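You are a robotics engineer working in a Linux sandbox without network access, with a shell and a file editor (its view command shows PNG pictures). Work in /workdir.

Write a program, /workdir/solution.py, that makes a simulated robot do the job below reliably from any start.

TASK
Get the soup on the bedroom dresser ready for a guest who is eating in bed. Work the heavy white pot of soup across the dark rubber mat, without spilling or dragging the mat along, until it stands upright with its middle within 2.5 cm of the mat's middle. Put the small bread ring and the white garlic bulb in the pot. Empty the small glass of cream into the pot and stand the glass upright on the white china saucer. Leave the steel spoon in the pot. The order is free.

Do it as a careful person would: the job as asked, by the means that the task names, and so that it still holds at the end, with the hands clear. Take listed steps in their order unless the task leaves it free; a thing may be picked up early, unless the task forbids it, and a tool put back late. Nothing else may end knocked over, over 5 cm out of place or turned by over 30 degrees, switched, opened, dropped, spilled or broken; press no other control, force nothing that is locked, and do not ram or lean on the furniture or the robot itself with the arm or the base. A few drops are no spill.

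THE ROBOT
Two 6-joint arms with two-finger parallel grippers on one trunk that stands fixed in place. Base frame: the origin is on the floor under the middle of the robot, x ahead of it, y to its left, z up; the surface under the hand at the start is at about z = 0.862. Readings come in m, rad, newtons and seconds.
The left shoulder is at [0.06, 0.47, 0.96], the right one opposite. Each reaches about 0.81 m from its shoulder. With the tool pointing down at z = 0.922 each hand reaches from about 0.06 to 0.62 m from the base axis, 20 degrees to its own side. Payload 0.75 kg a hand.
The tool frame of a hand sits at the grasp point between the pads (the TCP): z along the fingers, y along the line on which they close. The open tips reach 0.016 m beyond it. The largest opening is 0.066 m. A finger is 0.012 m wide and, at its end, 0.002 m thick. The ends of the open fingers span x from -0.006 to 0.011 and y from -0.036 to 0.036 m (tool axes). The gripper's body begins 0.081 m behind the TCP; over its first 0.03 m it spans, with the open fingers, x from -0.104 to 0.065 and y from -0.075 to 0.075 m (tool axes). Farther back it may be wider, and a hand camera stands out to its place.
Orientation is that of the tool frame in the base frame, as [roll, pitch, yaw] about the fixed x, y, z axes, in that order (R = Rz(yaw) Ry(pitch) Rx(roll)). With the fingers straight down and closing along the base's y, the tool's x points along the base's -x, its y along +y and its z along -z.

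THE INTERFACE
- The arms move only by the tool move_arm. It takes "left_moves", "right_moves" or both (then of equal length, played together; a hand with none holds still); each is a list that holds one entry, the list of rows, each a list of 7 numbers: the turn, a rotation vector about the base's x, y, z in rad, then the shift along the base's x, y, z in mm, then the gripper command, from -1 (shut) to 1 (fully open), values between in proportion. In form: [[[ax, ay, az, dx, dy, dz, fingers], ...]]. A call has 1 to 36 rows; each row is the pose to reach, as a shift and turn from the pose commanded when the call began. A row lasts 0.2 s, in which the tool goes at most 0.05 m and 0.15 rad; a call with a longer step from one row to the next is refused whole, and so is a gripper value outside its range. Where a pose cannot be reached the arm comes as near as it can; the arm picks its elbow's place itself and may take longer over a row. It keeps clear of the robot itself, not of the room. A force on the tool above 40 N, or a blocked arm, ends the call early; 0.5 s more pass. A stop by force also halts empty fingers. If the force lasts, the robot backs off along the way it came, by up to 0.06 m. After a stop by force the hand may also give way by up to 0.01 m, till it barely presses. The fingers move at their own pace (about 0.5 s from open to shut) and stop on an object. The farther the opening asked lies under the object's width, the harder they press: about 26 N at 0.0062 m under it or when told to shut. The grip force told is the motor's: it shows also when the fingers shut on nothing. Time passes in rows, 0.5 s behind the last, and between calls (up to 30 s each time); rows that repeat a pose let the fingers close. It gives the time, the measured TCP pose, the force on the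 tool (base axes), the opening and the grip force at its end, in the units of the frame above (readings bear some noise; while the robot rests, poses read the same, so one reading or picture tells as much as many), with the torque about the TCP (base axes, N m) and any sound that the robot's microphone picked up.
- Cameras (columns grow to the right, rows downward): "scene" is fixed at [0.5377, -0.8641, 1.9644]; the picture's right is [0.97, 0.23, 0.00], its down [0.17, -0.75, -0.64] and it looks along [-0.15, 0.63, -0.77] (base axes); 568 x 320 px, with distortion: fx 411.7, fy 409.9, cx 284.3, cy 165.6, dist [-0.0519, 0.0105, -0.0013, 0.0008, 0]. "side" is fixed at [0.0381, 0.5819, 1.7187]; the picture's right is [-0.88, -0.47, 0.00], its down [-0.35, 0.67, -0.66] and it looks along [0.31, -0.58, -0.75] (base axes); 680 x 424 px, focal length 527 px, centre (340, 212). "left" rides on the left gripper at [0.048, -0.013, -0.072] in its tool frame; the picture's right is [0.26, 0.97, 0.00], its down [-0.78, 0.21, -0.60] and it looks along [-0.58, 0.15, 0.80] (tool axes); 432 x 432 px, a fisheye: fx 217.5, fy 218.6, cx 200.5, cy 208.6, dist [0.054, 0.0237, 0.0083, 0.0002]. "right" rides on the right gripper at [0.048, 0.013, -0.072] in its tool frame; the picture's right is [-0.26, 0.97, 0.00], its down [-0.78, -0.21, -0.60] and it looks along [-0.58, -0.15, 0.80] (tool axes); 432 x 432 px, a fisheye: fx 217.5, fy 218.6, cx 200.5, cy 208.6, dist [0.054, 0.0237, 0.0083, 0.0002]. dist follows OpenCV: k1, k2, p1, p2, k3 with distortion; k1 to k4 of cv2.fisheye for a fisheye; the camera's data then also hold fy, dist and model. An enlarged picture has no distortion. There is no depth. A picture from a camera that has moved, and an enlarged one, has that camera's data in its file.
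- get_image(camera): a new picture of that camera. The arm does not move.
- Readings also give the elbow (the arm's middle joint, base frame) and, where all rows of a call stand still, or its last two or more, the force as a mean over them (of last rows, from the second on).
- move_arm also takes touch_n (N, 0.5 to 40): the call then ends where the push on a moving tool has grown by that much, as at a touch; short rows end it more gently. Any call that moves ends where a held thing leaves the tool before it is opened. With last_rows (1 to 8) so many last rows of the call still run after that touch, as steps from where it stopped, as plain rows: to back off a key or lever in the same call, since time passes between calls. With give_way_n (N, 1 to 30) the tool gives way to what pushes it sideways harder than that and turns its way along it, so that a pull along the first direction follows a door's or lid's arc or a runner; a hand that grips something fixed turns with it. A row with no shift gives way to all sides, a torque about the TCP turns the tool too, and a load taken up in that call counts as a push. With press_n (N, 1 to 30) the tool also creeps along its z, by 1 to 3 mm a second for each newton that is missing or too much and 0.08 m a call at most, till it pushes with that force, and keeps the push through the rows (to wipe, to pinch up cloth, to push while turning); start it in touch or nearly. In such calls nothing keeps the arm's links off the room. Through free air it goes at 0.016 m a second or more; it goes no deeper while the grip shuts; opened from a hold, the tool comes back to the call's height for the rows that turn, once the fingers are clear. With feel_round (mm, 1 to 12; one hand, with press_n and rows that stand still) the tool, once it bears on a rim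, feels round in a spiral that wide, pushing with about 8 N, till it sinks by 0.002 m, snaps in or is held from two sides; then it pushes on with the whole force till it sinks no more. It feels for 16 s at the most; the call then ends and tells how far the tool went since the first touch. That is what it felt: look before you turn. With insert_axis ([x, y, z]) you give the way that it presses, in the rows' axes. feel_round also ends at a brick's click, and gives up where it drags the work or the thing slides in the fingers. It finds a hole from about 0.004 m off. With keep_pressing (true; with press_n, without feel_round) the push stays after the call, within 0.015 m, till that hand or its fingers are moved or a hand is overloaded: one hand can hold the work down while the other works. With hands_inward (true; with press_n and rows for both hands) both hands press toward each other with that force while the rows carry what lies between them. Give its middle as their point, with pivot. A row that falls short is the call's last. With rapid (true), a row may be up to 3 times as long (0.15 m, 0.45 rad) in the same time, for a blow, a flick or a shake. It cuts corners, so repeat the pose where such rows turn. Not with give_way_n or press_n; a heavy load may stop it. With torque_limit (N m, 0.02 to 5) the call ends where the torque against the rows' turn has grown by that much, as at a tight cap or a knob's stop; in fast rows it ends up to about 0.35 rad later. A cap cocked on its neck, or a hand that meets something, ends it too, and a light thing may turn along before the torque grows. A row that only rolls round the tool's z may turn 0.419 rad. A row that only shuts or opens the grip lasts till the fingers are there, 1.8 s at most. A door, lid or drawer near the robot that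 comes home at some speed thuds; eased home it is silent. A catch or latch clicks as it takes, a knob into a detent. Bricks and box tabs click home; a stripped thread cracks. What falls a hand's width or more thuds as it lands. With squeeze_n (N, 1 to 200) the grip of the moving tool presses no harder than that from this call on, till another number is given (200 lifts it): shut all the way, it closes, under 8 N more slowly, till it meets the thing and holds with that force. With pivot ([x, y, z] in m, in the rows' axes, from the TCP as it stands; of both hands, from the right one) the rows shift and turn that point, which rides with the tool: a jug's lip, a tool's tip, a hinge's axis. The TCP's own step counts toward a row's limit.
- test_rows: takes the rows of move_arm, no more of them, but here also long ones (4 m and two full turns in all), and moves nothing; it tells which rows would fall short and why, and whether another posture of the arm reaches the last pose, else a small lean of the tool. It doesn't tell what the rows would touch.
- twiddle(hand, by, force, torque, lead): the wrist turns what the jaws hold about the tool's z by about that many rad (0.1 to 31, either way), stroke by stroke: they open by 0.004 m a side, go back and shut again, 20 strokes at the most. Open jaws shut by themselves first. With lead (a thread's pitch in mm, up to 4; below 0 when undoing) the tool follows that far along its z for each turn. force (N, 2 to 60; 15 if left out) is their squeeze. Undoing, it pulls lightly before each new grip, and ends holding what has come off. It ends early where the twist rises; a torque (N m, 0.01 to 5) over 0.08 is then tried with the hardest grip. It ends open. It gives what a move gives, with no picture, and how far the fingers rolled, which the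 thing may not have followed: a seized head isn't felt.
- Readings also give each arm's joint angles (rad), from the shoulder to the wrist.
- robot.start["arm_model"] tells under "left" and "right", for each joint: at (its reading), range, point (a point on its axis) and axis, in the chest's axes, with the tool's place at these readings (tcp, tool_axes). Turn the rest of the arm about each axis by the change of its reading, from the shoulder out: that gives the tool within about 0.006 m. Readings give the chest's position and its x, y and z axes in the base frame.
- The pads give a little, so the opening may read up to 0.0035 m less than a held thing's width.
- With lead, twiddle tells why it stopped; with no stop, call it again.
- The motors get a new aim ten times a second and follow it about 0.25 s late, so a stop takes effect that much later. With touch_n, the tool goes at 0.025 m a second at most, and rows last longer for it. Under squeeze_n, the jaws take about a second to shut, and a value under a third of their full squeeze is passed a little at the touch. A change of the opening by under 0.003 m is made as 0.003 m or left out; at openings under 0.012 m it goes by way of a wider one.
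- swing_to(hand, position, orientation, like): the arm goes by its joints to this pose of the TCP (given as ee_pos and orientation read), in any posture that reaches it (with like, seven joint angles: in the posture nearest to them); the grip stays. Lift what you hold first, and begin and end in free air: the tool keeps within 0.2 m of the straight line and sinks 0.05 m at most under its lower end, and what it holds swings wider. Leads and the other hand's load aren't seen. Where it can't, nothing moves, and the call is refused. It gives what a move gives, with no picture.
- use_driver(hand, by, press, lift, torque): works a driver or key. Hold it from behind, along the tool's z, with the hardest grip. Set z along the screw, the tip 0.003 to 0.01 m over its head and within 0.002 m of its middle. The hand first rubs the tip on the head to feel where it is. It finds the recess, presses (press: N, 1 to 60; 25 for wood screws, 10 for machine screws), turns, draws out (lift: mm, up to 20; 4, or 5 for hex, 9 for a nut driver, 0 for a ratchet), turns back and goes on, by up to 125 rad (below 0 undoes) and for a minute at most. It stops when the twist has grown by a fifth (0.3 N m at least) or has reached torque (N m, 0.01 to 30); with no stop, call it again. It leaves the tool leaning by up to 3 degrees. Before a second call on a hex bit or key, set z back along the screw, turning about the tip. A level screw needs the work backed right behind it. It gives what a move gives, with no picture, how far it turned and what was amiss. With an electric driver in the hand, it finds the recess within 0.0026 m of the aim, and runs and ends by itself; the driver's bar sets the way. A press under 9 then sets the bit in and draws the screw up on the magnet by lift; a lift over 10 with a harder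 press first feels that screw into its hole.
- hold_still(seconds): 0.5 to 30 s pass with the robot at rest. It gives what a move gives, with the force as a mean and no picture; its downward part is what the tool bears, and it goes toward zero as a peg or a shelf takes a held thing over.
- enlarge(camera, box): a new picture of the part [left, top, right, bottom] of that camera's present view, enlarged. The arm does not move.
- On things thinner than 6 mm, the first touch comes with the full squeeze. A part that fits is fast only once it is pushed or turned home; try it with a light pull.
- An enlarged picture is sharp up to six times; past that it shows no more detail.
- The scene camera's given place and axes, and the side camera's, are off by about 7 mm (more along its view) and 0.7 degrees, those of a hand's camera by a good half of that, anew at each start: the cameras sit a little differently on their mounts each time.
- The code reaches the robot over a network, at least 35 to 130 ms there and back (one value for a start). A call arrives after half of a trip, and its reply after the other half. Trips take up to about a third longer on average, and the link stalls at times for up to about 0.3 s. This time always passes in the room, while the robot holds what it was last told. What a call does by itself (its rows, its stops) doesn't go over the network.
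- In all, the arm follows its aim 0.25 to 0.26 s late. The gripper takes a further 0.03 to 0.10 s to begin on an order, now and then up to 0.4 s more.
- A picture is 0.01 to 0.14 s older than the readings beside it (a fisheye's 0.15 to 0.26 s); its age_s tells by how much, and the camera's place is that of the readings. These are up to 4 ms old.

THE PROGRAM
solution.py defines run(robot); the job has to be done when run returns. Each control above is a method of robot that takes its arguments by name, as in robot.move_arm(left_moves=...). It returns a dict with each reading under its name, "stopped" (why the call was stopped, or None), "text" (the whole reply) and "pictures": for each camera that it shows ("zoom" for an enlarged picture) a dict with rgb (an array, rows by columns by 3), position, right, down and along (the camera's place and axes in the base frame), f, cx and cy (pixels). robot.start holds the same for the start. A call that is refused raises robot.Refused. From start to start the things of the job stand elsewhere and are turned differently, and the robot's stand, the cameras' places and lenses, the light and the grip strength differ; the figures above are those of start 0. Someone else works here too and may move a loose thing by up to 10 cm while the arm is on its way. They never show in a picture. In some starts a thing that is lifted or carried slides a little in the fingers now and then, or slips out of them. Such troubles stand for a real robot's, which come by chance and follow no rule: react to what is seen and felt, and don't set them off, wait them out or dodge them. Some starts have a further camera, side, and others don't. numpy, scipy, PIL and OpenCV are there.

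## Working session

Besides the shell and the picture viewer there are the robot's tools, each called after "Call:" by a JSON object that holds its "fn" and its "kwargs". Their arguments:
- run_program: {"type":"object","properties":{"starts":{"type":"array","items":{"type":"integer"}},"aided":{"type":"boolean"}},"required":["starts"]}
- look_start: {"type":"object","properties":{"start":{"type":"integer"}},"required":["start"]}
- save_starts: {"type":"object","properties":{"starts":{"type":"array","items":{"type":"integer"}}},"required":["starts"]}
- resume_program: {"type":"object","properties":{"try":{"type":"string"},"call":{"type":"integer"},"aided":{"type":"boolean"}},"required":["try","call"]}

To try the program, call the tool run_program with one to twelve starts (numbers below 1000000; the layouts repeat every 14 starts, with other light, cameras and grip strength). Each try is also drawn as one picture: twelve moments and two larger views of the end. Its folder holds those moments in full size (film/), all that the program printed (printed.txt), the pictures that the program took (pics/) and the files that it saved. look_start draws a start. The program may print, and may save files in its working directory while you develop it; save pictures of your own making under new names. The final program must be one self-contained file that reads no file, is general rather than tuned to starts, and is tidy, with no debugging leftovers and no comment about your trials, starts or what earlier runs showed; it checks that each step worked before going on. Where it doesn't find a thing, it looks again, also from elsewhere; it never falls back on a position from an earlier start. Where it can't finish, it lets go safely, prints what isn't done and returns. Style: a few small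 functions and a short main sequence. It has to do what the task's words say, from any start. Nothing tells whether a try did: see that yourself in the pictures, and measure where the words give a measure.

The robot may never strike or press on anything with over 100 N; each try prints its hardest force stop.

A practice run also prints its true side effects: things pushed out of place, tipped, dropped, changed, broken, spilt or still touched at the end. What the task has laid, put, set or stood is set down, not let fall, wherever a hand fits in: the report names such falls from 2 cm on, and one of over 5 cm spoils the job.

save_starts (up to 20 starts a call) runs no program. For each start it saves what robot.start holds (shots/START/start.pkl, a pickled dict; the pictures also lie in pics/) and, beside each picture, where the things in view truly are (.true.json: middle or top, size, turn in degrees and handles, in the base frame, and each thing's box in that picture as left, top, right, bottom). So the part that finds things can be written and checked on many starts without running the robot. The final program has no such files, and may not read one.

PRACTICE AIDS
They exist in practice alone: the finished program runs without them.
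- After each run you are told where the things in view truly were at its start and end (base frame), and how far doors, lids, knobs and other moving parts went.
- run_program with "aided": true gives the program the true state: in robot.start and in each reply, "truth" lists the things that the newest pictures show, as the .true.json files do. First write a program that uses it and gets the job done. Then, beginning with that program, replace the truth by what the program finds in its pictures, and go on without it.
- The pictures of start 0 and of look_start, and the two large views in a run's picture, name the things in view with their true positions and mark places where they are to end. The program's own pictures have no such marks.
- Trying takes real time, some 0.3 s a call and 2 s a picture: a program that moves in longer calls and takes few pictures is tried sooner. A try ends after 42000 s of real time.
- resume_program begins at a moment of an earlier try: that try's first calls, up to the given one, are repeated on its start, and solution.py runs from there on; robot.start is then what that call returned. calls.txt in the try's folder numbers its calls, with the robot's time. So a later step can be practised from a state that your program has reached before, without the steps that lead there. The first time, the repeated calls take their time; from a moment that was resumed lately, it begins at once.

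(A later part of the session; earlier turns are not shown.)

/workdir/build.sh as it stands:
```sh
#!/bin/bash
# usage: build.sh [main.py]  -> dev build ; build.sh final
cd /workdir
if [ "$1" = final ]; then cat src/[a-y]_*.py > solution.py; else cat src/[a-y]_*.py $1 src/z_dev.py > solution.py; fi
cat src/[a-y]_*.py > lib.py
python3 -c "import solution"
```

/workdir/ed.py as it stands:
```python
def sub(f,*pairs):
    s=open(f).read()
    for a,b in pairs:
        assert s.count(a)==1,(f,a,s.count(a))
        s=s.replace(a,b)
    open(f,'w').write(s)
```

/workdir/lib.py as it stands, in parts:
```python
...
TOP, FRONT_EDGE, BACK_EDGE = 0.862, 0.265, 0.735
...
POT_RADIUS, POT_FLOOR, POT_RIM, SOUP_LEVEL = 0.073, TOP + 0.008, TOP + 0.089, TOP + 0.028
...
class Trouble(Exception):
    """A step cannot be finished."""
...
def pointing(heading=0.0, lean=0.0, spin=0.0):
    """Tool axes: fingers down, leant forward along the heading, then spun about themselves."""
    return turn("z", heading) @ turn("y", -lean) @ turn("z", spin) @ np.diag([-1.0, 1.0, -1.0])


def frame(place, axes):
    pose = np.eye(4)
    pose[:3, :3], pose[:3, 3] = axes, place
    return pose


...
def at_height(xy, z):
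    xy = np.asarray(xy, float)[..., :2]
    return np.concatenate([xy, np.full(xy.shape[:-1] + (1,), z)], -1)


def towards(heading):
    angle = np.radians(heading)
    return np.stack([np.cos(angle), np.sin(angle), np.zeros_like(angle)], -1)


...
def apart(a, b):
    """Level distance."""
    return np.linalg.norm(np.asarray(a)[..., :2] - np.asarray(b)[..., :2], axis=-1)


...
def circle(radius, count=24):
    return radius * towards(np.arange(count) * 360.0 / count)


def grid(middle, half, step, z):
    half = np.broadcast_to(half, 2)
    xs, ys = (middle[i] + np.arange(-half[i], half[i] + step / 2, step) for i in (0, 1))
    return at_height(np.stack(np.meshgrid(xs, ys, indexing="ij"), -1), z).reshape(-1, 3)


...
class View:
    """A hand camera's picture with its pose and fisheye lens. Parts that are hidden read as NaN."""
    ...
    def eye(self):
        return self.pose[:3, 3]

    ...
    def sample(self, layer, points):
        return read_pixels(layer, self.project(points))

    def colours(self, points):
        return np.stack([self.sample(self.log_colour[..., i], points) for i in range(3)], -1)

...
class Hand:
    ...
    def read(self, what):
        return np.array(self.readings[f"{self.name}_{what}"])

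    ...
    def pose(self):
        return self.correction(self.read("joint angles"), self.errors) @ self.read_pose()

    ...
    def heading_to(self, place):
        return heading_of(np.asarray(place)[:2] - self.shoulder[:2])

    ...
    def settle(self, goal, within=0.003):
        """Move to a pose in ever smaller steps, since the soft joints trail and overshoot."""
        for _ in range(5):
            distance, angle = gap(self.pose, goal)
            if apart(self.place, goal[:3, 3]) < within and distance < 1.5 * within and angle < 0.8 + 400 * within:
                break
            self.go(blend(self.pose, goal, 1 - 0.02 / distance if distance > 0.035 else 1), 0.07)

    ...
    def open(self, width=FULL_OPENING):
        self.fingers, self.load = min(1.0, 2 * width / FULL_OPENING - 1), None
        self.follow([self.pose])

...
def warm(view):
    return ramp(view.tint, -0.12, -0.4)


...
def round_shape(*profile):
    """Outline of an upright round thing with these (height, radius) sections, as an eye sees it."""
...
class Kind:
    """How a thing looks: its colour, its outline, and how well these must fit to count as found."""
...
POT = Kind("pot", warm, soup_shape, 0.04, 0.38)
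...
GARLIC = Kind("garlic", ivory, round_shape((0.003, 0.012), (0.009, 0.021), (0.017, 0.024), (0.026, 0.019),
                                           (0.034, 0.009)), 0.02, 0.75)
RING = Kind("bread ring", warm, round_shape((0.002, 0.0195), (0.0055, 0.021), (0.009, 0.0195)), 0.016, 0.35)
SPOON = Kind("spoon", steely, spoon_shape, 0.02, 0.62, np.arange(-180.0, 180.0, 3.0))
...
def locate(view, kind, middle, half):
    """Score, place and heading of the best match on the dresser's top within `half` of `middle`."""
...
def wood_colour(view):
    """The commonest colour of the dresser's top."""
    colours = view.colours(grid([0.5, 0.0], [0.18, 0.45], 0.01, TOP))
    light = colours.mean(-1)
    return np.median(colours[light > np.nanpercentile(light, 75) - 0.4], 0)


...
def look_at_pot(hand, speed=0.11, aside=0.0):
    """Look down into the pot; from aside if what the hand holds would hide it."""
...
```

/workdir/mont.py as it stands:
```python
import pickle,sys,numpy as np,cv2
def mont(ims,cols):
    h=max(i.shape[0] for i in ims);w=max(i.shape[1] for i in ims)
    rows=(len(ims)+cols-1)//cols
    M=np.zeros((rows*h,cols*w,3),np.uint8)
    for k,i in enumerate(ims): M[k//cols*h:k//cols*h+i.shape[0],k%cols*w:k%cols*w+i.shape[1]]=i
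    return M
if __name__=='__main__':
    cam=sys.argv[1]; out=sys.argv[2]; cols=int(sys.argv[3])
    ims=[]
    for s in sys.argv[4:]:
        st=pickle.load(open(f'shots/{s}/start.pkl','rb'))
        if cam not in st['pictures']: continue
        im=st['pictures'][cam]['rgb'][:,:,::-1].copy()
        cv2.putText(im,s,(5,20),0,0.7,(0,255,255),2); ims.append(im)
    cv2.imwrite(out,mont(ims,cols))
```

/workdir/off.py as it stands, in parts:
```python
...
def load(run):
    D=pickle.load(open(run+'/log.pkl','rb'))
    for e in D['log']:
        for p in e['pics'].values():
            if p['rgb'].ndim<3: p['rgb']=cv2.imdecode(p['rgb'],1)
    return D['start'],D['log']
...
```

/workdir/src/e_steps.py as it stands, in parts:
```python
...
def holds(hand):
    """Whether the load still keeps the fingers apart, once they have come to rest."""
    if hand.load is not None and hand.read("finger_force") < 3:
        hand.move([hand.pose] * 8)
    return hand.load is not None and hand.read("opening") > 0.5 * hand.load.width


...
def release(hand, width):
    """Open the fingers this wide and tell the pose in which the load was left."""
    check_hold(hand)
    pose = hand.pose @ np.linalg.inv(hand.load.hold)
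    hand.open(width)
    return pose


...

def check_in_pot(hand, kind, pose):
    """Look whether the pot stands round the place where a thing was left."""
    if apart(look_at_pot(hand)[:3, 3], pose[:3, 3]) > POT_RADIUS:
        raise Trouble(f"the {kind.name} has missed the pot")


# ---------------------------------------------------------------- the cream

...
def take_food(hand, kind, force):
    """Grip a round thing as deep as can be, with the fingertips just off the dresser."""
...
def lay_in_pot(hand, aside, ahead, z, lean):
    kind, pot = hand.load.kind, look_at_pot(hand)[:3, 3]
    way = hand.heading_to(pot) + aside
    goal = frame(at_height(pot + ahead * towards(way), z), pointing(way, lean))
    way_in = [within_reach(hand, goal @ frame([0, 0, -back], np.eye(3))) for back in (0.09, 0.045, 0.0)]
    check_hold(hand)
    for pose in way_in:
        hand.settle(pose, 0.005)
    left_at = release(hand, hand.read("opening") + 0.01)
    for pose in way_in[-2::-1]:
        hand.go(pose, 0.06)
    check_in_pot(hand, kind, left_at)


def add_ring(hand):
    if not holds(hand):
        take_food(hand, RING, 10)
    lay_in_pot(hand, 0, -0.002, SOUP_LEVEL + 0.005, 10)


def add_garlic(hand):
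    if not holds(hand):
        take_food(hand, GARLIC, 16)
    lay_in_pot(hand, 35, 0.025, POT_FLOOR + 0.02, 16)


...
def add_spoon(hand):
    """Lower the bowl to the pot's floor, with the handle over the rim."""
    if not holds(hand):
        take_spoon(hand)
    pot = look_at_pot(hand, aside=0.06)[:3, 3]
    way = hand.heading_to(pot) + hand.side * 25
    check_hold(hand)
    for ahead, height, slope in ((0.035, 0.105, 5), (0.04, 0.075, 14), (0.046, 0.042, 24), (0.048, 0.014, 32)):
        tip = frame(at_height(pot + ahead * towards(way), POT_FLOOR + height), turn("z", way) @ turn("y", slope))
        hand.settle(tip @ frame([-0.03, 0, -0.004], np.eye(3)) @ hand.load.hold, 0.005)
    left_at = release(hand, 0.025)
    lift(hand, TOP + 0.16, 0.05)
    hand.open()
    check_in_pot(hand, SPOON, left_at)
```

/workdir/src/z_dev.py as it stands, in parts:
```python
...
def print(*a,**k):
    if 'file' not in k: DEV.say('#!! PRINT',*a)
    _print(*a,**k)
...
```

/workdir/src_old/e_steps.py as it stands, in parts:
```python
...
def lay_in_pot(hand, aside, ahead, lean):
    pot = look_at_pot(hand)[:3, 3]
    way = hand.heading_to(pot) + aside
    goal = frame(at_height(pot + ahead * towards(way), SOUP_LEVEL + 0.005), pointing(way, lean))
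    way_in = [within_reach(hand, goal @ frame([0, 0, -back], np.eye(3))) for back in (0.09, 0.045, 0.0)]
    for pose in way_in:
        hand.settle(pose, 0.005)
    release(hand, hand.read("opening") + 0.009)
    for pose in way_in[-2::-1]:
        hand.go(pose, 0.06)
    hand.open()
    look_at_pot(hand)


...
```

View /workdir/runs/043_start66/film.png

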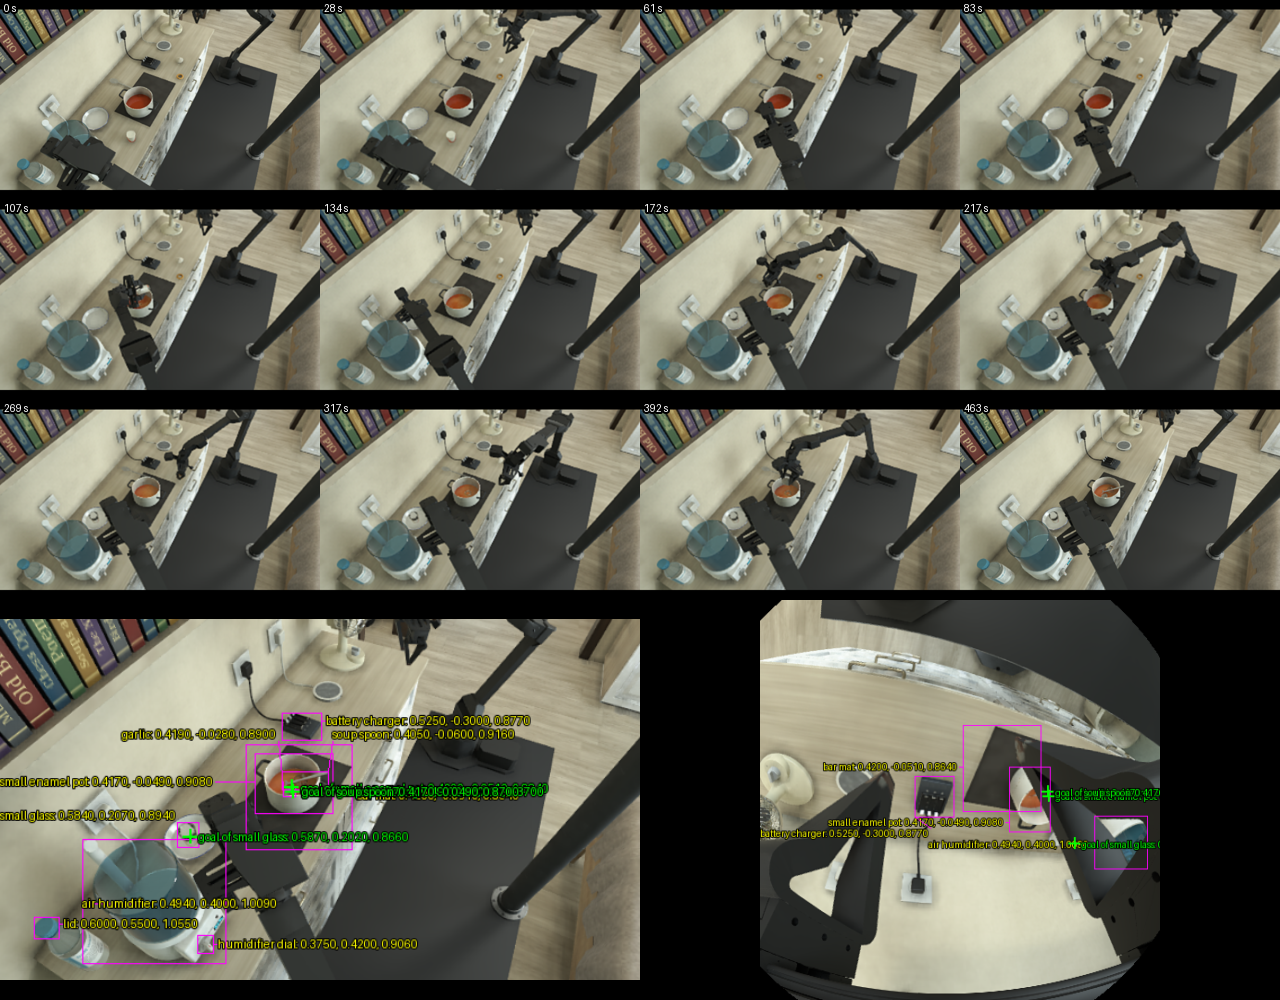

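```bash
cd /workdir && cat src/b_find.py; ls runs/043_start66/pics/*right.png | tail -32 | xargs -n1 basename | tr '\n' ' '
```

```text
# ---------------------------------------------------------------- finding things

def dark(view):
    return ramp(view.light, -0.4, -0.8)


def warm(view):
    return ramp(view.tint, -0.12, -0.4)


def blue(view):
    return ramp(view.tint, 0.27, 0.52)


def grey(view):
    return ramp(view.tint, 0.0, 0.15) * ramp(view.light, -0.85, -0.55)


def white(view):
    return ramp(view.tint + 0.3 * np.maximum(view.light, -0.1), 0.0, 0.15) * ramp(view.light, -0.7, -0.4)


def steely(view):
    return 3.5 * ramp(view.tint, -0.06, 0.14) * ramp(view.tint, 0.22, 0.17) * ramp(view.light, -0.85, -0.55)


def ivory(view):
    not_bluish = np.maximum(ramp(view.tint - 0.2 * view.light, 0.22, 0.17), view.glare)
    return 5 * not_bluish * ramp(view.tint, -0.12, 0.09) * ramp(view.log_colour[..., 2], -0.25, 0.5)


def round_shape(*profile):
    """Outline of an upright round thing with these (height, radius) sections, as an eye sees it."""
    heights, radii = np.transpose(profile)
    rays = circle(1.0, 32)

    def outline(places, heading, eye, grow):
        scale = 1 / np.maximum(eye[2] - TOP - heights, 0.01)
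        extent = ((at_height(places - eye, 0) @ rays.T)[..., None] + radii) * scale
        widest = extent.argmax(-1)
        return places[:, None] + (radii[widest] + grow)[..., None] * rays + heights[widest][..., None] * UP
    return outline


def soup_shape(places, heading, eye, grow):
    """Outline of as much of the soup as shows over the pot's rim."""
    parts = []
    for z, other_z in ((SOUP_LEVEL, POT_RIM), (POT_RIM, SOUP_LEVEL)):
        points = at_height(places, z)[:, None] + circle(POT_RADIUS + grow, 32)
        crossing = eye + (points - eye) * (other_z - eye[2]) / (z - eye[2])
        shows = apart(crossing, places[:, None]) < POT_RADIUS + grow
        parts.append(np.where(shows[..., None], points, np.nan))
    return np.concatenate(parts, 1)


def mat_edge(heading, count=12):
    """Points along the mat's edges, from its middle, and the outward direction at each."""
    along = np.linspace(-0.93, 0.93, count)[:, None]
    normals = towards(np.arange(4) * 90.0)
    points = np.concatenate([(normal + along * np.cross(UP, normal)) * [*MAT_HALF, 0] for normal in normals])
    axes = turn("z", heading)
    return points @ axes.T + (MAT_TOP - TOP) * UP, np.repeat(normals, count, 0) @ axes.T


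def mat_shape(places, heading, eye, grow):
    points, normals = mat_edge(heading)
    return places[:, None] + points + grow * normals


def spoon_shape(places, heading, eye, grow):
    """Outline of the spoon: its place is the bowl's middle, its heading from the handle to the bowl."""
    bowl = circle(1.0, 14)[np.r_[0:6, 9:14]] * [0.030 + grow, 0.017 + grow, 0]
    handle = [[x, side * max(0.0, 0.0025 - 0.018 * x + grow), 0]
              for x in -np.geomspace(0.04, 0.155, 12) for side in (-1, 1)]
    points = np.vstack([bowl, handle, [[0.030 - SPOON_LENGTH - grow, 0, 0]]])
    return places[:, None] + points @ turn("z", heading).T + 0.005 * UP


class Kind:
    """How a thing looks: its colour, its outline, and how well these must fit to count as found."""

    def __init__(self, name, colour, shape, size, least, headings=(0.0,)):
        self.name, self.colour, self.shape = name, colour, shape
        self.size, self.least, self.headings = size, least, headings


MAT = Kind("mat", dark, mat_shape, 0.06, 0.45, np.arange(-90.0, 90.0, 6.0))
POT = Kind("pot", warm, soup_shape, 0.04, 0.38)
TANK = Kind("humidifier", blue, round_shape((0.10, TANK_RADIUS), (TANK_TOP - TOP, TANK_RADIUS)), 0.05, 0.3)
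SAUCER = Kind("saucer", grey, round_shape((SAUCER_RIM - TOP, SAUCER_RADIUS + 0.003)), 0.04, 0.38)
GLASS = Kind("glass", white, round_shape((0.005, 0.016), (GLASS_HEIGHT - 0.001, 0.022)), 0.02, 0.52)
GARLIC = Kind("garlic", ivory, round_shape((0.003, 0.012), (0.009, 0.021), (0.017, 0.024), (0.026, 0.019),
                                           (0.034, 0.009)), 0.02, 0.75)
RING = Kind("bread ring", warm, round_shape((0.002, 0.0195), (0.0055, 0.021), (0.009, 0.0195)), 0.016, 0.35)
SPOON = Kind("spoon", steely, spoon_shape, 0.02, 0.62, np.arange(-180.0, 180.0, 3.0))


def contrast(view, layer, inside, outside):
    """For each row of points: along what share of it a layer drops outwards; less if little is in sight."""
    drops = np.clip(view.sample(layer, inside) - view.sample(layer, outside), -1, 1)
    seen, wanted = np.isfinite(drops).sum(-1), np.isfinite(inside + outside)[..., 0].sum(-1)
    return np.nansum(drops, -1) / np.maximum(seen, 1) * ramp(seen / np.maximum(wanted, 1), 0.3, 0.55)


def best_fit(view, layer, kind, places, headings, margins):
    """The place and heading where the colour is most inside the outline and least outside it."""
    best = (-1.0, places[0], headings[0])
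    for heading in headings:
        scores = np.mean([contrast(view, layer, kind.shape(places, heading, view.eye, -margin),
                                   kind.shape(places, heading, view.eye, margin)) for margin in margins], 0)
        if scores.max() > best[0]:
            best = (scores.max(), places[scores.argmax()], heading)
    return best


def locate(view, kind, middle, half):
    """Score, place and heading of the best match on the dresser's top within `half` of `middle`."""
    layer, step = kind.colour(view), kind.size / 4
    places = grid(middle, half, step, TOP)
    places = places[places[:, 0] < BACK_EDGE - kind.size / 2]
    if kind is SPOON:
        places = places[places[:, 0] > FRONT_EDGE + 0.04]
        bowl, around = (places[:, None] + circle(radius, 12) for radius in (0.009, 0.036))
        places = places[np.argsort(-contrast(view, layer, bowl, around))[:400]]
    margins = (kind.size / 6, kind.size / 2.5)
    _, place, heading = best_fit(view, layer, kind, places, kind.headings, margins)
    for fine in (step / 3, step / 9):
        turns = np.linspace(-3, 3, 7) * fine / step * 3 if len(kind.headings) > 1 else np.zeros(1)
        places = grid(place, 3 * fine, fine, TOP)
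        _, place, heading = best_fit(view, layer, kind, places, heading + turns, (0.001, 0.002, margins[0]))
    return best_fit(view, layer, kind, place[None], [heading], margins)


def find(view, kind, middle, half):
    """The thing's pose on the dresser's top, or None if it is not seen there."""
    score, place, heading = locate(view, kind, middle, half)
    return frame(place, turn("z", heading)) if score >= kind.least else None


def drum(place, radius, low, high):
    return np.vstack([at_height(place, z) + circle(radius) for z in (low, high)])


# ---------------------------------------------------------------- calibration

def wood_colour(view):
    """The commonest colour of the dresser's top."""
    colours = view.colours(grid([0.5, 0.0], [0.18, 0.45], 0.01, TOP))
    light = colours.mean(-1)
    return np.median(colours[light > np.nanpercentile(light, 75) - 0.4], 0)


def tip_corners(view):
    return apply(view.hand_pose, [[0.005, side * (view.opening / 2 + 0.0005), 0.0] for side in (-1, 1)])


def seen_tips(raws, wood):
    """Pixels of the two fingertips: the points of what stays dark in all pictures."""
    always_dark = np.max([raw.light for raw in raws], 0) < wood.mean() - 0.5
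    parts, _ = ndimage.label(always_dark)
    rows, columns = np.nonzero(always_dark & (np.bincount(parts.ravel())[parts] > 3000))
    pixels, view, tips = np.c_[columns, rows], raws[0], []
    for side, expected in zip((-1, 1), view.project(tip_corners(view))):
        root = view.project(apply(view.hand_pose, finger_corners(side, view.opening)[4:8].mean(0)))
        near = pixels[np.linalg.norm(pixels - expected, axis=1) < 55]
        if len(near) == 0:
            raise Trouble("a hand camera does not show the fingers")
        tips.append(near[np.argsort(near @ (expected - root))[-3:]].mean(0))
    return np.array(tips)


def seen_edges(view, mat, reach):
    """For each point on the mat's edge: the pixel where dark turns bright, and the direction across."""
    points, normals = mat_points(mat, view.eye)
    pixels = view.project(points)
    along = unit(view.project(points + 0.001 * np.cross(UP, normals)) - pixels)
    across = along[:, ::-1] * [-1, 1]
    across *= np.sign(np.sum((view.project(points + 0.001 * normals) - pixels) * across, 1))[:, None]
    steps = np.arange(-reach - 4, reach + 4.01, 0.2)
    line = pixels[:, None] + across[:, None] * steps[:, None]
    light = read_pixels(np.exp(view.light), line)
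    slope = ndimage.gaussian_filter1d(light, 3, axis=1, order=1)[:, 20:-20]
    slope = np.nan_to_num(slope) * (light[:, :-40] < 0.55) * (light[:, 40:] > 0.65)
    sharpest = (slope * (1 - 0.5 * np.abs(steps[20:-20]) / reach)).argmax(1)
    return line[np.arange(len(line)), sharpest + 20], across * (slope.max(1) > 0.012)[:, None]


def mat_points(mat, eye):
    """The mat's outline for (x, y, heading): on the sides that face the eye it is the lower edge."""
    points, normals = mat_edge(mat[2], 30)
    points = points + at_height(mat, TOP)
    points[np.sum((eye - points) * normals, 1) > 0, 2] = TOP
    return points, normals


def fit_errors(hand, raws, mat, pot):
    """Fit the joints' and the camera's errors to the mat's edges and the fingertips."""
    spread = np.r_[np.radians([0.4, 0.6, 0.7, 2, 2, 2, 0.4, 0.4, 0.4]), [0.004] * 3]
    tips = seen_tips(raws, hand.wood)

    def misfit(guess, edges):
        views = [hand.corrected(raw, guess[:12]) for raw in raws]
        tip_misfit = (views[0].project(tip_corners(views[0])) - tips).ravel()
        parts = [np.sum((view.project(mat_points(guess[12:], view.eye)[0]) - pixels) * across, 1)
                 for view, (pixels, across) in zip(views, edges)]
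        return np.concatenate([np.zeros(0), *parts]), np.r_[3 * tip_misfit, 3 * guess[:12] / spread]

    def softened(guess, edges, scale):
        edge_misfit, rest = misfit(guess, edges)
        return np.r_[edge_misfit / np.sqrt(1 + (edge_misfit / scale) ** 2), rest]

    guess = least_squares(softened, np.r_[np.zeros(12), mat], args=([], 1.0)).x
    for reach in (24, 18, 12, 7, 4):
        hand.errors = guess[:12]
        pot_now = pot + at_height(guess[12:] - mat, 0)
        pot_body = drum(pot_now, POT_RADIUS + 0.008, TOP, POT_RIM)
        edges = [seen_edges(hand.look(raw).without(pot_body, reach // 2), guess[12:], reach) for raw in raws]
        guess = least_squares(softened, guess, args=(edges, reach / 4), x_scale=np.r_[spread, 0.01, 0.01, 1],
                              max_nfev=15).x
    hand.errors = guess[:12]
    edge_misfit = np.abs(misfit(guess, edges)[0])
    return guess[12:], np.count_nonzero((edge_misfit > 0) & (edge_misfit < 1)) / len(edge_misfit)


106_right.png 108_right.png 114_right.png 146_right.png 147_right.png 151_right.png 169_right.png 170_right.png 176_right.png 179_right.png 212_right.png 224_right.png 226_right.png 228_right.png 231_right.png 235_right.png 237_right.png 239_right.png 241_right.png 246_right.png 248_right.png 250_right.png 252_right.png 260_right.png 262_right.png 285_right.png 298_right.png 304_right.png 320_right.png 330_right.png 332_right.png 333_right.png 
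```

```bash
cd /workdir && cat runs/043_start66/pics/212_right.json; cat > pv2.py <<'EOF'
import glob,json,numpy as np,cv2,sys
from mont import mont
ims=[]
for d in sys.argv[1:]:
    row=[]
    for f in sorted(glob.glob(f'runs/{d}/pics/*_right.json')):
        j=json.load(open(f)); p=np.array(j['position']); a=np.array(j['along'])
        n=int(f.split('/')[-1][:3])
        if n>170 and 1.06<p[2]<1.13 and p[1]>-.23 and p[0]>.27:
            im=cv2.imread(f[:-4]+'png')[20:260,80:320].copy(); cv2.putText(im,d[-2:]+' '+str(n),(3,14),0,.5,(0,255,255),1); row.append(im)
    row=(row+[np.zeros((240,240,3),np.uint8)]*6)[:6]; ims+=row
cv2.imwrite('view/pv2.png',mont(ims,6))
EOF
python3 pv2.py 043_start63 043_start64 043_start65 043_start66 043_start67; sed -n 168,200p runs/043_start66/calls.txt | tr '\n' ';'
```

```text
{"position": [0.3181, -0.1094, 1.0978], "right": [-0.3668, 0.9296, 0.0357], "down": [0.4091, 0.1267, 0.9037], "along": [0.8355, 0.3461, -0.4268], "f": 217.5, "cx": 200.5, "cy": 208.6, "fy": 218.6, "dist": [0.054, 0.0237, 0.0083, 0.0002], "model": "fisheye", "age_s": 0.193}168 269.6 s move_arm;169 270.5 s move_arm;170 271.3 s move_arm;171 272.2 s move_arm;172 273.0 s move_arm;173 273.8 s move_arm;174 274.7 s move_arm;175 275.7 s move_arm;176 278.8 s move_arm;177 280.7 s move_arm;178 282.9 s move_arm;179 286.5 s move_arm;180 286.6 s get_image;181 288.5 s move_arm;182 289.9 s move_arm;183 291.4 s move_arm;184 292.8 s move_arm;185 294.9 s move_arm;186 297.2 s move_arm;187 298.3 s move_arm;188 301.1 s move_arm;189 302.2 s move_arm;190 305.4 s move_arm;191 305.6 s get_image;192 308.8 s move_arm;193 308.9 s get_image;194 312.6 s move_arm;195 312.7 s get_image;196 316.6 s move_arm;197 316.8 s get_image;198 318.2 s move_arm;199 319.0 s move_arm;200 321.4 s move_arm;
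```

View /workdir/view/pv2.png

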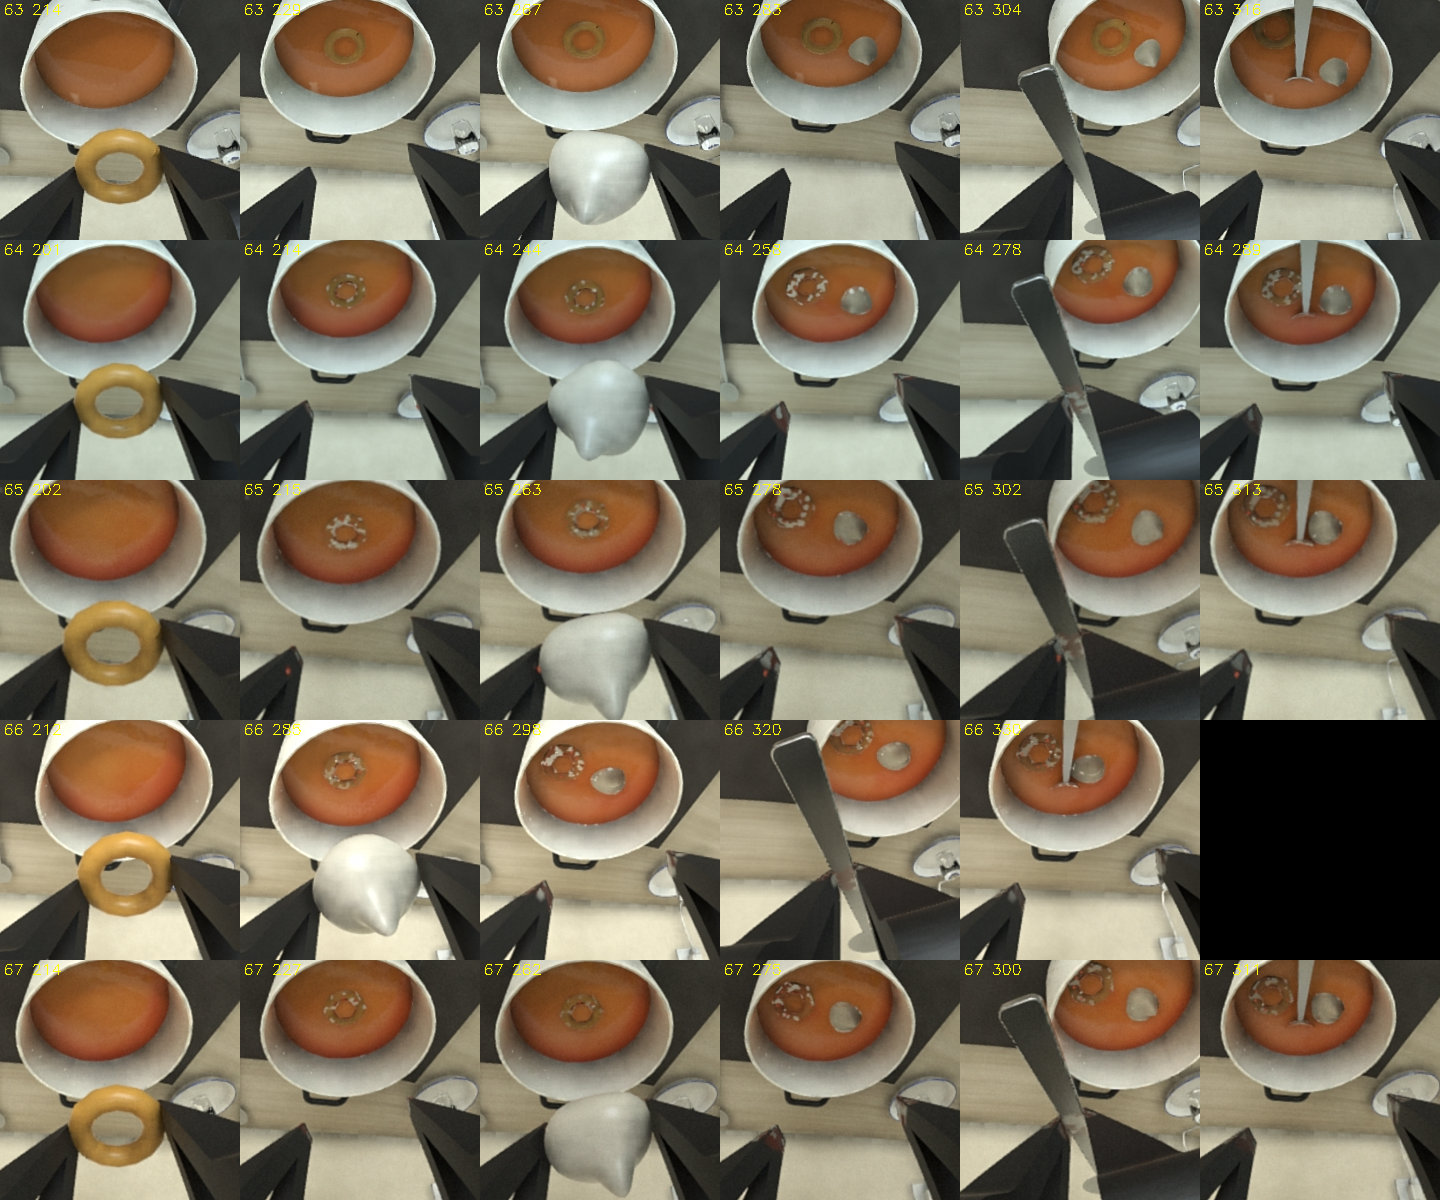

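```bash
cd /workdir && cat > pv3.py <<'EOF'
import glob,json,numpy as np,cv2,sys,pickle,os
from lib import *
def load(f):
    j=json.load(open(f)); im=cv2.imread(f[:-4]+'png')
    if im is None: return None
    j['rgb']=im[:,:,::-1]; return View(j)
out=[]
for d in sorted(sum([glob.glob(f'runs/{r}_*') for r in ('012','013','014','015','016','024','025','043')],[])):
    fs=sorted(glob.glob(f'{d}/pics/*_right.json'))
    if len(fs)<10: continue
    v=load(fs[1])
    if v is None: continue
    wood=wood_colour(v); row=[]
    for f in fs:
        j=json.load(open(f)); p=np.array(j['position']); n=int(f.split('/')[-1][:3])
        if n>170 and 1.06<p[2]<1.13 and p[1]>-.23 and p[0]>.27:
            view=load(f)
            if view is None: continue
            view.log_colour=view.log_colour-wood
            near = grid([0.5, view.eye[1]], [0.21, 0.25], 0.01, TOP)
            w = near[np.abs(view.sample(view.tint, near) + 0.04) < 0.08]
            if len(w) > 100: view.log_colour -= np.median(view.colours(w), 0)
            s,pot,_=locate(view,POT,[.42,-.07],.1)
            row.append((n,view,pot))
    out.append((d,row))
pickle.dump(out,open('/tmp/potviews.pkl','wb')); print([(d[-2:],len(r)) for d,r in out])
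EOF
python3 pv3.py
cat > pv4.py <<'EOF'
import pickle
from lib import *
def pale(view): return 4*(view.log_colour[...,1]-view.log_colour[...,0])
RA=Kind('r',pale,round_shape((SOUP_LEVEL-TOP,0.021)),0.016,0)
GA=Kind('g',lambda v:1-warm(v),round_shape((SOUP_LEVEL-TOP,0.016)),0.02,0)
for d,row in pickle.load(open('/tmp/potviews.pkl','rb')):
    print(d[5:],' '.join('%.2f'%locate(v,RA,p,.044)[0] for n,v,p in row),' | ',' '.join('%.2f'%locate(v,GA,p,.044)[0] for n,v,p in row))
EOF
python3 pv4.py
```

```text
[('42', 6), ('43', 6), ('44', 6), ('45', 7), ('46', 6), ('47', 6), ('48', 6), ('49', 6), ('50', 6), ('51', 6), ('52', 6), ('53', 7), ('54', 6), ('55', 6), ('56', 6), ('57', 6), ('58', 6), ('59', 6), ('60', 7), ('61', 6), ('62', 6), ('63', 6), ('64', 6), ('65', 6), ('66', 5), ('67', 6), ('68', 6), ('69', 6)]
016_start42 0.22 0.32 0.42 0.94 0.91 0.94  |  -0.10 0.08 0.04 0.79 0.82 0.78
016_start43 0.37 0.62 0.63 0.88 0.96 0.64  |  0.41 0.26 0.01 0.85 0.76 0.83
016_start44 0.30 0.84 0.84 0.65 0.78 0.84  |  0.38 0.42 0.31 0.97 0.90 0.86
016_start45 0.25 0.15 0.69 0.77 0.99 0.99 0.78  |  0.33 0.26 0.15 0.06 0.78 0.78 0.83
016_start46 0.40 0.64 0.62 0.70 0.68 0.58  |  0.36 0.43 0.40 0.95 0.94 0.88
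016_start47 0.29 0.87 0.91 0.92 0.93 0.62  |  0.24 0.40 0.24 0.86 0.79 0.84
016_start48 0.38 0.79 0.83 0.65 0.67 0.52  |  0.36 0.40 0.37 0.97 0.97 0.89
024_start49 0.33 0.85 0.85 0.66 0.83 0.65  |  0.36 0.24 0.04 0.95 0.91 0.94
024_start50 0.23 0.75 0.80 0.89 0.77 0.69  |  0.41 0.44 0.40 0.94 0.96 0.97
024_start51 0.16 0.82 0.91 0.94 0.94 0.85  |  0.11 0.14 0.06 0.82 0.81 0.82
024_start52 0.29 0.85 0.86 0.61 0.54 0.62  |  0.23 0.25 0.38 1.00 1.00 0.82
024_start53 0.27 0.37 0.66 0.78 0.84 0.80 0.81  |  0.41 0.44 0.44 0.44 0.96 0.93 0.93
024_start54 0.24 0.71 0.72 0.94 0.97 0.88  |  0.38 0.39 0.18 0.85 0.80 0.83
024_start55 0.41 0.89 0.90 0.54 0.56 0.59  |  0.41 0.40 0.32 0.99 1.00 0.88
025_start56 0.16 0.61 0.59 0.98 0.92 0.91  |  0.00 0.14 0.11 0.75 0.83 0.80
025_start57 0.37 0.56 0.62 0.81 0.96 0.90  |  0.35 0.35 0.11 0.90 0.77 0.88
025_start58 0.17 0.67 0.67 0.87 0.93 0.98  |  0.44 0.43 0.31 0.91 0.84 0.78
025_start59 0.16 0.84 0.86 0.86 0.91 0.82  |  0.38 0.45 0.24 0.87 0.84 0.88
025_start60 0.37 0.42 1.00 1.00 1.00 1.00 0.99  |  0.44 0.36 0.39 0.38 0.81 0.83 0.81
025_start61 0.26 0.48 0.58 0.77 0.88 0.75  |  0.39 0.38 0.37 0.92 0.91 0.96
025_start62 0.25 0.62 0.64 0.88 0.92 0.70  |  0.40 0.36 0.40 0.89 0.87 0.84
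043_start63 0.32 0.82 0.84 0.81 0.85 0.68  |  0.28 0.36 0.41 0.93 0.87 0.93
043_start64 0.33 0.69 0.70 0.79 0.76 0.77  |  0.34 0.38 0.31 0.98 0.98 0.98
043_start65 0.25 0.68 0.72 0.89 0.95 0.67  |  -0.09 0.18 0.22 0.83 0.74 0.67
043_start66 0.39 0.75 0.79 0.61 0.64  |  0.35 0.34 0.96 0.99 0.79
043_start67 0.39 0.63 0.65 0.74 0.74 0.64  |  0.39 0.41 0.38 0.95 0.94 0.88
043_start68 0.15 0.66 0.79 0.85 0.92 0.61  |  0.45 0.40 0.34 0.87 0.85 0.78
043_start69 0.40 0.58 0.66 0.72 0.78 0.66  |  0.43 0.42 0.40 0.94 0.93 0.84
```

```bash
cd /workdir && cat > pv4.py <<'EOF'
import pickle,warnings
from lib import *
def score(view,pot,radius):
    paleness=view.log_colour[...,1]-view.log_colour[...,0]
    places=grid(pot,.054,.003,SOUP_LEVEL); places=places[apart(places,pot)<.055,None]
    drops=view.sample(paleness,places+circle(radius))-view.sample(paleness,places+circle(.026))
    return np.percentile(np.nan_to_num(drops),35,axis=1).max()
for d,row in pickle.load(open('/tmp/potviews.pkl','rb')):
    print(d[5:],' '.join('%.2f'%score(v,p,.017) for n,v,p in row[:-3]),' | ',' '.join('%.2f'%score(v,p,.008) for n,v,p in row))
EOF
python3 pv4.py
```

```text
016_start42 0.04 0.11 0.14  |  0.05 0.15 0.15 0.47 0.47 0.47
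016_start43 0.02 0.16 0.15  |  0.05 0.11 0.09 0.45 0.44 0.41
016_start44 0.02 0.23 0.23  |  0.04 0.09 0.10 0.46 0.46 0.44
016_start45 0.04 0.03 0.18 0.20  |  0.10 0.06 0.13 0.15 0.46 0.48 0.46
016_start46 0.03 0.13 0.15  |  0.04 0.16 0.13 0.35 0.35 0.35
016_start47 0.04 0.21 0.25  |  0.08 0.17 0.20 0.47 0.48 0.47
016_start48 0.02 0.21 0.22  |  0.03 0.10 0.10 0.44 0.44 0.42
024_start49 0.03 0.23 0.23  |  0.04 0.11 0.10 0.45 0.45 0.45
024_start50 0.03 0.19 0.20  |  0.08 0.19 0.17 0.49 0.49 0.48
024_start51 0.03 0.21 0.24  |  0.07 0.18 0.20 0.49 0.48 0.46
024_start52 0.02 0.23 0.22  |  0.04 0.10 0.10 0.47 0.45 0.41
024_start53 0.04 0.05 0.15 0.20  |  0.08 0.08 0.14 0.16 0.52 0.54 0.51
024_start54 0.05 0.17 0.17  |  0.09 0.12 0.12 0.50 0.50 0.50
024_start55 0.02 0.23 0.23  |  0.04 0.09 0.08 0.45 0.45 0.41
025_start56 0.03 0.18 0.18  |  0.05 0.16 0.15 0.45 0.43 0.47
025_start57 0.05 0.11 0.13  |  0.06 0.12 0.14 0.46 0.46 0.49
025_start58 0.03 0.17 0.17  |  0.07 0.12 0.12 0.50 0.50 0.48
025_start59 0.01 0.24 0.24  |  0.04 0.10 0.10 0.45 0.46 0.46
025_start60 0.02 0.03 0.52 0.53  |  0.09 0.09 0.29 0.25 0.73 0.74 0.73
025_start61 0.05 0.10 0.12  |  0.09 0.10 0.10 0.44 0.46 0.48
025_start62 0.04 0.16 0.16  |  0.07 0.13 0.13 0.44 0.44 0.44
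043_start63 0.02 0.21 0.23  |  0.03 0.13 0.08 0.45 0.45 0.45
043_start64 0.02 0.17 0.17  |  0.05 0.12 0.15 0.48 0.49 0.49
043_start65 0.04 0.21 0.20  |  0.06 0.10 0.11 0.45 0.45 0.39
043_start66 0.04 0.18  |  0.07 0.11 0.46 0.51 0.42
043_start67 0.04 0.15 0.16  |  0.07 0.09 0.10 0.45 0.46 0.43
043_start68 0.04 0.16 0.24  |  0.05 0.12 0.12 0.48 0.50 0.42
043_start69 0.02 0.15 0.16  |  0.07 0.10 0.13 0.45 0.45 0.42
```

```bash
cd /workdir && python3 - <<'EOF'
from ed import sub
sub('src/e_steps.py',
('''def check_in_pot(hand, kind, pose):
    """Look whether the pot stands round the place where a thing was left."""
    if apart(look_at_pot(hand)[:3, 3], pose[:3, 3]) > POT_RADIUS:
        raise Trouble(f"the {kind.name} has missed the pot")


''',''),
('''    kind, pot = hand.load.kind, look_at_pot(hand)[:3, 3]
''','''    pot = look_at_pot(hand)[:3, 3]
'''),
('''    left_at = release(hand, hand.read("opening") + 0.01)
''','''    release(hand, hand.read("opening") + 0.01)
'''),
('''    check_in_pot(hand, kind, left_at)


def add_ring(hand):
    if not holds(hand):
        take_food(hand, RING, 10)
    lay_in_pot(hand, 0, -0.002, SOUP_LEVEL + 0.005, 10)


def add_garlic(hand):
    if not holds(hand):
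        take_food(hand, GARLIC, 16)
    lay_in_pot(hand, 35, 0.025, POT_FLOOR + 0.02, 16)
''','''

def shows_in_soup(hand, kind):
    """Whether the soup has a patch of this food's size that is paler than the soup round it."""
    radius, least = {RING: (0.017, 0.075), GARLIC: (0.008, 0.27)}[kind]
    pot = look_at_pot(hand)[:3, 3]
    paleness = hand.view.log_colour[..., 1] - hand.view.log_colour[..., 0]
    places = grid(pot, 0.054, 0.003, SOUP_LEVEL)
    places = places[apart(places, pot) < 0.055, None]
    inside, outside = (hand.view.sample(paleness, places + circle(reach)) for reach in (radius, 0.026))
    return np.percentile(np.nan_to_num(inside - outside), 35, axis=1).max() > least


def add_food(hand, kind, force, **way_in):
    """Food whose place is no longer known may have slipped into the soup, so look there first."""
    if not holds(hand):
        if kind not in hand.known and shows_in_soup(hand, kind):
            return
        take_food(hand, kind, force)
    lay_in_pot(hand, **way_in)
    if not shows_in_soup(hand, kind):
        raise Trouble(f"the {kind.name} does not show in the soup")


def add_ring(hand):
    add_food(hand, RING, force=10, aside=0, ahead=-0.002, z=SOUP_LEVEL + 0.005, lean=10)


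def add_garlic(hand):
    add_food(hand, GARLIC, force=16, aside=35, ahead=0.025, z=POT_FLOOR + 0.02, lean=16)
'''),
('''    check_in_pot(hand, SPOON, left_at)
''','''    if apart(look_at_pot(hand)[:3, 3], left_at[:3, 3]) > POT_RADIUS:
        raise Trouble("the spoon has missed the pot")
'''))
EOF
cat p0.py; cat > p5.py <<'EOF'
_lay=lay_in_pot; _seen=set()
def lay_in_pot(hand,**k):
    kind=hand.load.kind
    if kind is RING and kind not in _seen:
        _seen.add(kind)
        pot=look_at_pot(hand)[:3,3]; way=hand.heading_to(pot)
        hand.settle(frame(at_height(pot-.03*towards(way),POT_RIM+.0),pointing(way,10)),.005)
        hand.open(); raise Trouble('injected drop in pot')
    if kind is GARLIC and kind not in _seen:
        _seen.add(kind); hand.open(); raise Trouble('injected drop on top')
    _lay(hand,**k)
EOF
./build.sh p5.py
```

```text
(no output)
```

Call:
{"fn": "run_program", "kwargs": {"starts": [66,42], "aided": true}}

```text
start 66: the program ran to its end; ended at 461 s after 307 calls; force stops 0; side effects: sushka was dropped, not set down; picture: runs/044_start66/film.png
truly, at the start (base frame, m): small enamel pot middle [0.42, 0.03, 0.908], turned 0.0 degrees; bar mat middle [0.42, -0.05, 0.864], turned -90.0 degrees; hard bread ring middle [0.31, -0.275, 0.867], turned 87.0 degrees; small pot top [0.42, 0.03, 0.87], turned 0.0 degrees; garlic middle [0.368, -0.403, 0.882], turned -133.0 degrees; small glass middle [0.358, 0.214, 0.89], turned -33.0 degrees; saucer top [0.587, 0.202, 0.866], turned 179.0 degrees; soup spoon middle [0.591, -0.067, 0.866], turned -90.0 degrees; humidifier dial middle [0.375, 0.42, 0.906], turned to 0.0 degrees (shut 0.0, open 90.0); air humidifier middle [0.494, 0.4, 1.009], turned -90.0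 degrees; lid middle [0.6, 0.55, 1.055], turned -90.0 degrees; desk fan vanes middle [0.531, -0.71, 1.082], turned to 0.0 degrees (shut 0.0, open 180.0); phone charging pad middle [0.528, -0.5, 0.867], turned -90.0 degrees; bottle of soft water middle [0.6, 0.55, 0.961], turned -90.0 degrees; battery charger middle [0.525, -0.3, 0.877], turned -90.0 degrees; desk fan speed dial middle [0.515, -0.71, 0.909], turned to 0.0 degrees (shut 0.0, open 120.0)
truly, at the end (base frame, m): small enamel pot middle [0.416, -0.049, 0.908], turned 1.0 degrees; bar mat middle [0.42, -0.051, 0.864], turned -90.0 degrees; hard bread ring middle [0.433, -0.094, 0.89], turned 135.0 degrees; small pot top [0.416, -0.049, 0.87], turned 1.0 degrees; garlic middle [0.416, -0.028, 0.89], turned -68.0 degrees; small glass middle [0.583, 0.206, 0.894], turned -4.0 degrees; saucer top [0.587, 0.202, 0.866], turned 179.0 degrees; soup spoon middle [0.398, -0.061, 0.919], turned -73.0 degrees; humidifier dial middle [0.375, 0.42, 0.906], turned to 0.0 degrees (shut 0.0, open 90.0); air humidifier middle [0.494, 0.4, 1.009], turned -90.0 degrees; battery charger middle [0.525, -0.3, 0.877], turned -90.0 degrees; lid middle [0.6, 0.55, 1.055], turned -90.0 degrees; radio tuning knob middle [0.599, -0.339, 1.445], turned to 0.0 degrees (shut 0.0, open 270.0); battery charger right spring contact middle [0.566, -0.319, 0.888], slid to -0.0 (shut 0.0, open 0.004); battery charger middle spring contact middle [0.566, -0.3, 0.888], slid to -0.0 (shut 0.0, open 0.004); radio volume knob middle [0.599, -0.299, 1.445], turned to 0.0 degrees (shut 0.0, open 270.0)
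truly, parts that move: humidifier dial turns from 0 (shut) to 90 (open) degrees: 0 at the start, 0 to 0 on the way, 0 at the end; desk fan vanes turns from 0 (shut) to 180 (open) degrees: 0 at the start, 0 to 0 on the way, 0 at the end; desk fan speed dial turns from 0 (shut) to 120 (open) degrees: 0 at the start, 0 to 0 on the way, 0 at the end; radio volume knob turns from 0 (shut) to 270 (open) degrees: 0 at the start, 0 to 0 on the way, 0 at the end; battery charger left spring contact slides from 0 (shut) to 4 (open) mm: -0 at the start, -0 to -0 on the way, -0 at the end; battery charger middle spring contact slides from 0 (shut) to 4 (open) mm: -0 at the start, -0 to -0 on the way, -0 at the end; battery charger right spring contact slides from 0 (shut) to 4 (open) mm: -0 at the start, -0 to -0 on the way, -0 at the end; radio tuning knob turns from 0 (shut) to 270 (open) degrees: 0 at the start, 0 to 0 on the way, 0 at the end
add_ring: injected drop in pot
add_garlic: injected drop on top

start 42: the program ran to its end; ended at 639 s after 441 calls; force stops 0; side effects: sushka was dropped, not set down; picture: runs/044_start42/film.png
truly, at the start (base frame, m): small enamel pot middle [0.42, 0.03, 0.908], turned 0.0 degrees; bar mat middle [0.42, -0.05, 0.864], turned -90.0 degrees; hard bread ring middle [0.375, -0.279, 0.867], turned -116.0 degrees; garlic middle [0.427, -0.381, 0.882], turned 21.0 degrees; small glass middle [0.337, 0.261, 0.89], turned 117.0 degrees; saucer top [0.51, 0.2, 0.866], turned -90.0 degrees; soup spoon middle [0.591, -0.067, 0.866], turned -90.0 degrees; humidifier dial middle [0.375, 0.42, 0.906], turned to 0.0 degrees (shut 0.0, open 90.0); air humidifier middle [0.494, 0.4, 1.009], turned -90.0 degrees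; lid middle [0.6, 0.55, 1.055], turned -90.0 degrees; bottle of soft water middle [0.6, 0.55, 0.961], turned -90.0 degrees; home preserves book middle [0.628, 0.472, 1.496], turned -90.0 degrees; radio volume knob middle [0.599, -0.299, 1.445], turned to 0.0 degrees (shut 0.0, open 270.0)
truly, at the end (base frame, m): small enamel pot middle [0.421, -0.048, 0.908], turned 0.0 degrees; bar mat middle [0.42, -0.051, 0.864], turned -90.0 degrees; hard bread ring middle [0.396, -0.088, 0.89], turned -81.0 degrees; small pot top [0.421, -0.048, 0.87], turned 0.0 degrees; garlic middle [0.425, -0.016, 0.89], turned 93.0 degrees; small glass middle [0.508, 0.2, 0.894], turned 145.0 degrees; saucer top [0.51, 0.2, 0.866], turned -90.0 degrees; soup spoon middle [0.408, -0.056, 0.917], turned -75.0 degrees; humidifier dial middle [0.375, 0.42, 0.906], turned to 0.0 degrees (shut 0.0, open 90.0); air humidifier middle [0.494, 0.4, 1.009], turned -90.0 degrees; lid middle [0.6, 0.55, 1.055], turned -90.0 degrees; battery charger middle [0.525, -0.3, 0.877], turned -90.0 degrees; radio tuning knob middle [0.599, -0.339, 1.445], turned to 0.0 degrees (shut 0.0, open 270.0); radio volume knob middle [0.599, -0.299, 1.445], turned to 0.0 degrees (shut 0.0, open 270.0); battery charger right spring contact middle [0.566, -0.319, 0.888], slid to -0.0 (shut 0.0, open 0.004); battery charger middle spring contact middle [0.566, -0.3, 0.888], slid to -0.0 (shut 0.0, open 0.004)
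truly, parts that move: humidifier dial turns from 0 (shut) to 90 (open) degrees: 0 at the start, 0 to 0 on the way, 0 at the end; radio volume knob turns from 0 (shut) to 270 (open) degrees: 0 at the start, 0 to 0 on the way, 0 at the end; battery charger left spring contact slides from 0 (shut) to 4 (open) mm: -0 at the start, -0 to -0 on the way, -0 at the end; battery charger middle spring contact slides from 0 (shut) to 4 (open) mm: -0 at the start, -0 to -0 on the way, -0 at the end; battery charger right spring contact slides from 0 (shut) to 4 (open) mm: -0 at the start, -0 to -0 on the way, -0 at the end; radio tuning knob turns from 0 (shut) to 270 (open) degrees: 0 at the start, 0 to 0 on the way, 0 at the end; left dresser top drawer slides from 0 (shut) to 300 (open) mm: 0 at the start, 0 to 0 on the way, 0 at the end; right dresser top drawer slides from 0 (shut) to 300 (open) mm: 0 at the start, 0 to 0 on the way, 0 at the end
lay_spoon_aside: the right hand was stopped in row 7 (right hand): the held thing left the tool; the commanded pose is now the measured one
lay_spoon_aside: the right hand was stopped in row 5 (right hand): the held thing left the tool; the commanded pose is now the measured one
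add_ring: injected drop in pot
add_ring: the bread ring is not found
add_ring: the bread ring is not found
add_ring: the bread ring is not found
Not done: add ring
add_garlic: injected drop on top
add_spoon: the right hand was stopped in row 4 (right hand): the held thing left the tool; the commanded pose is now the measured one
```

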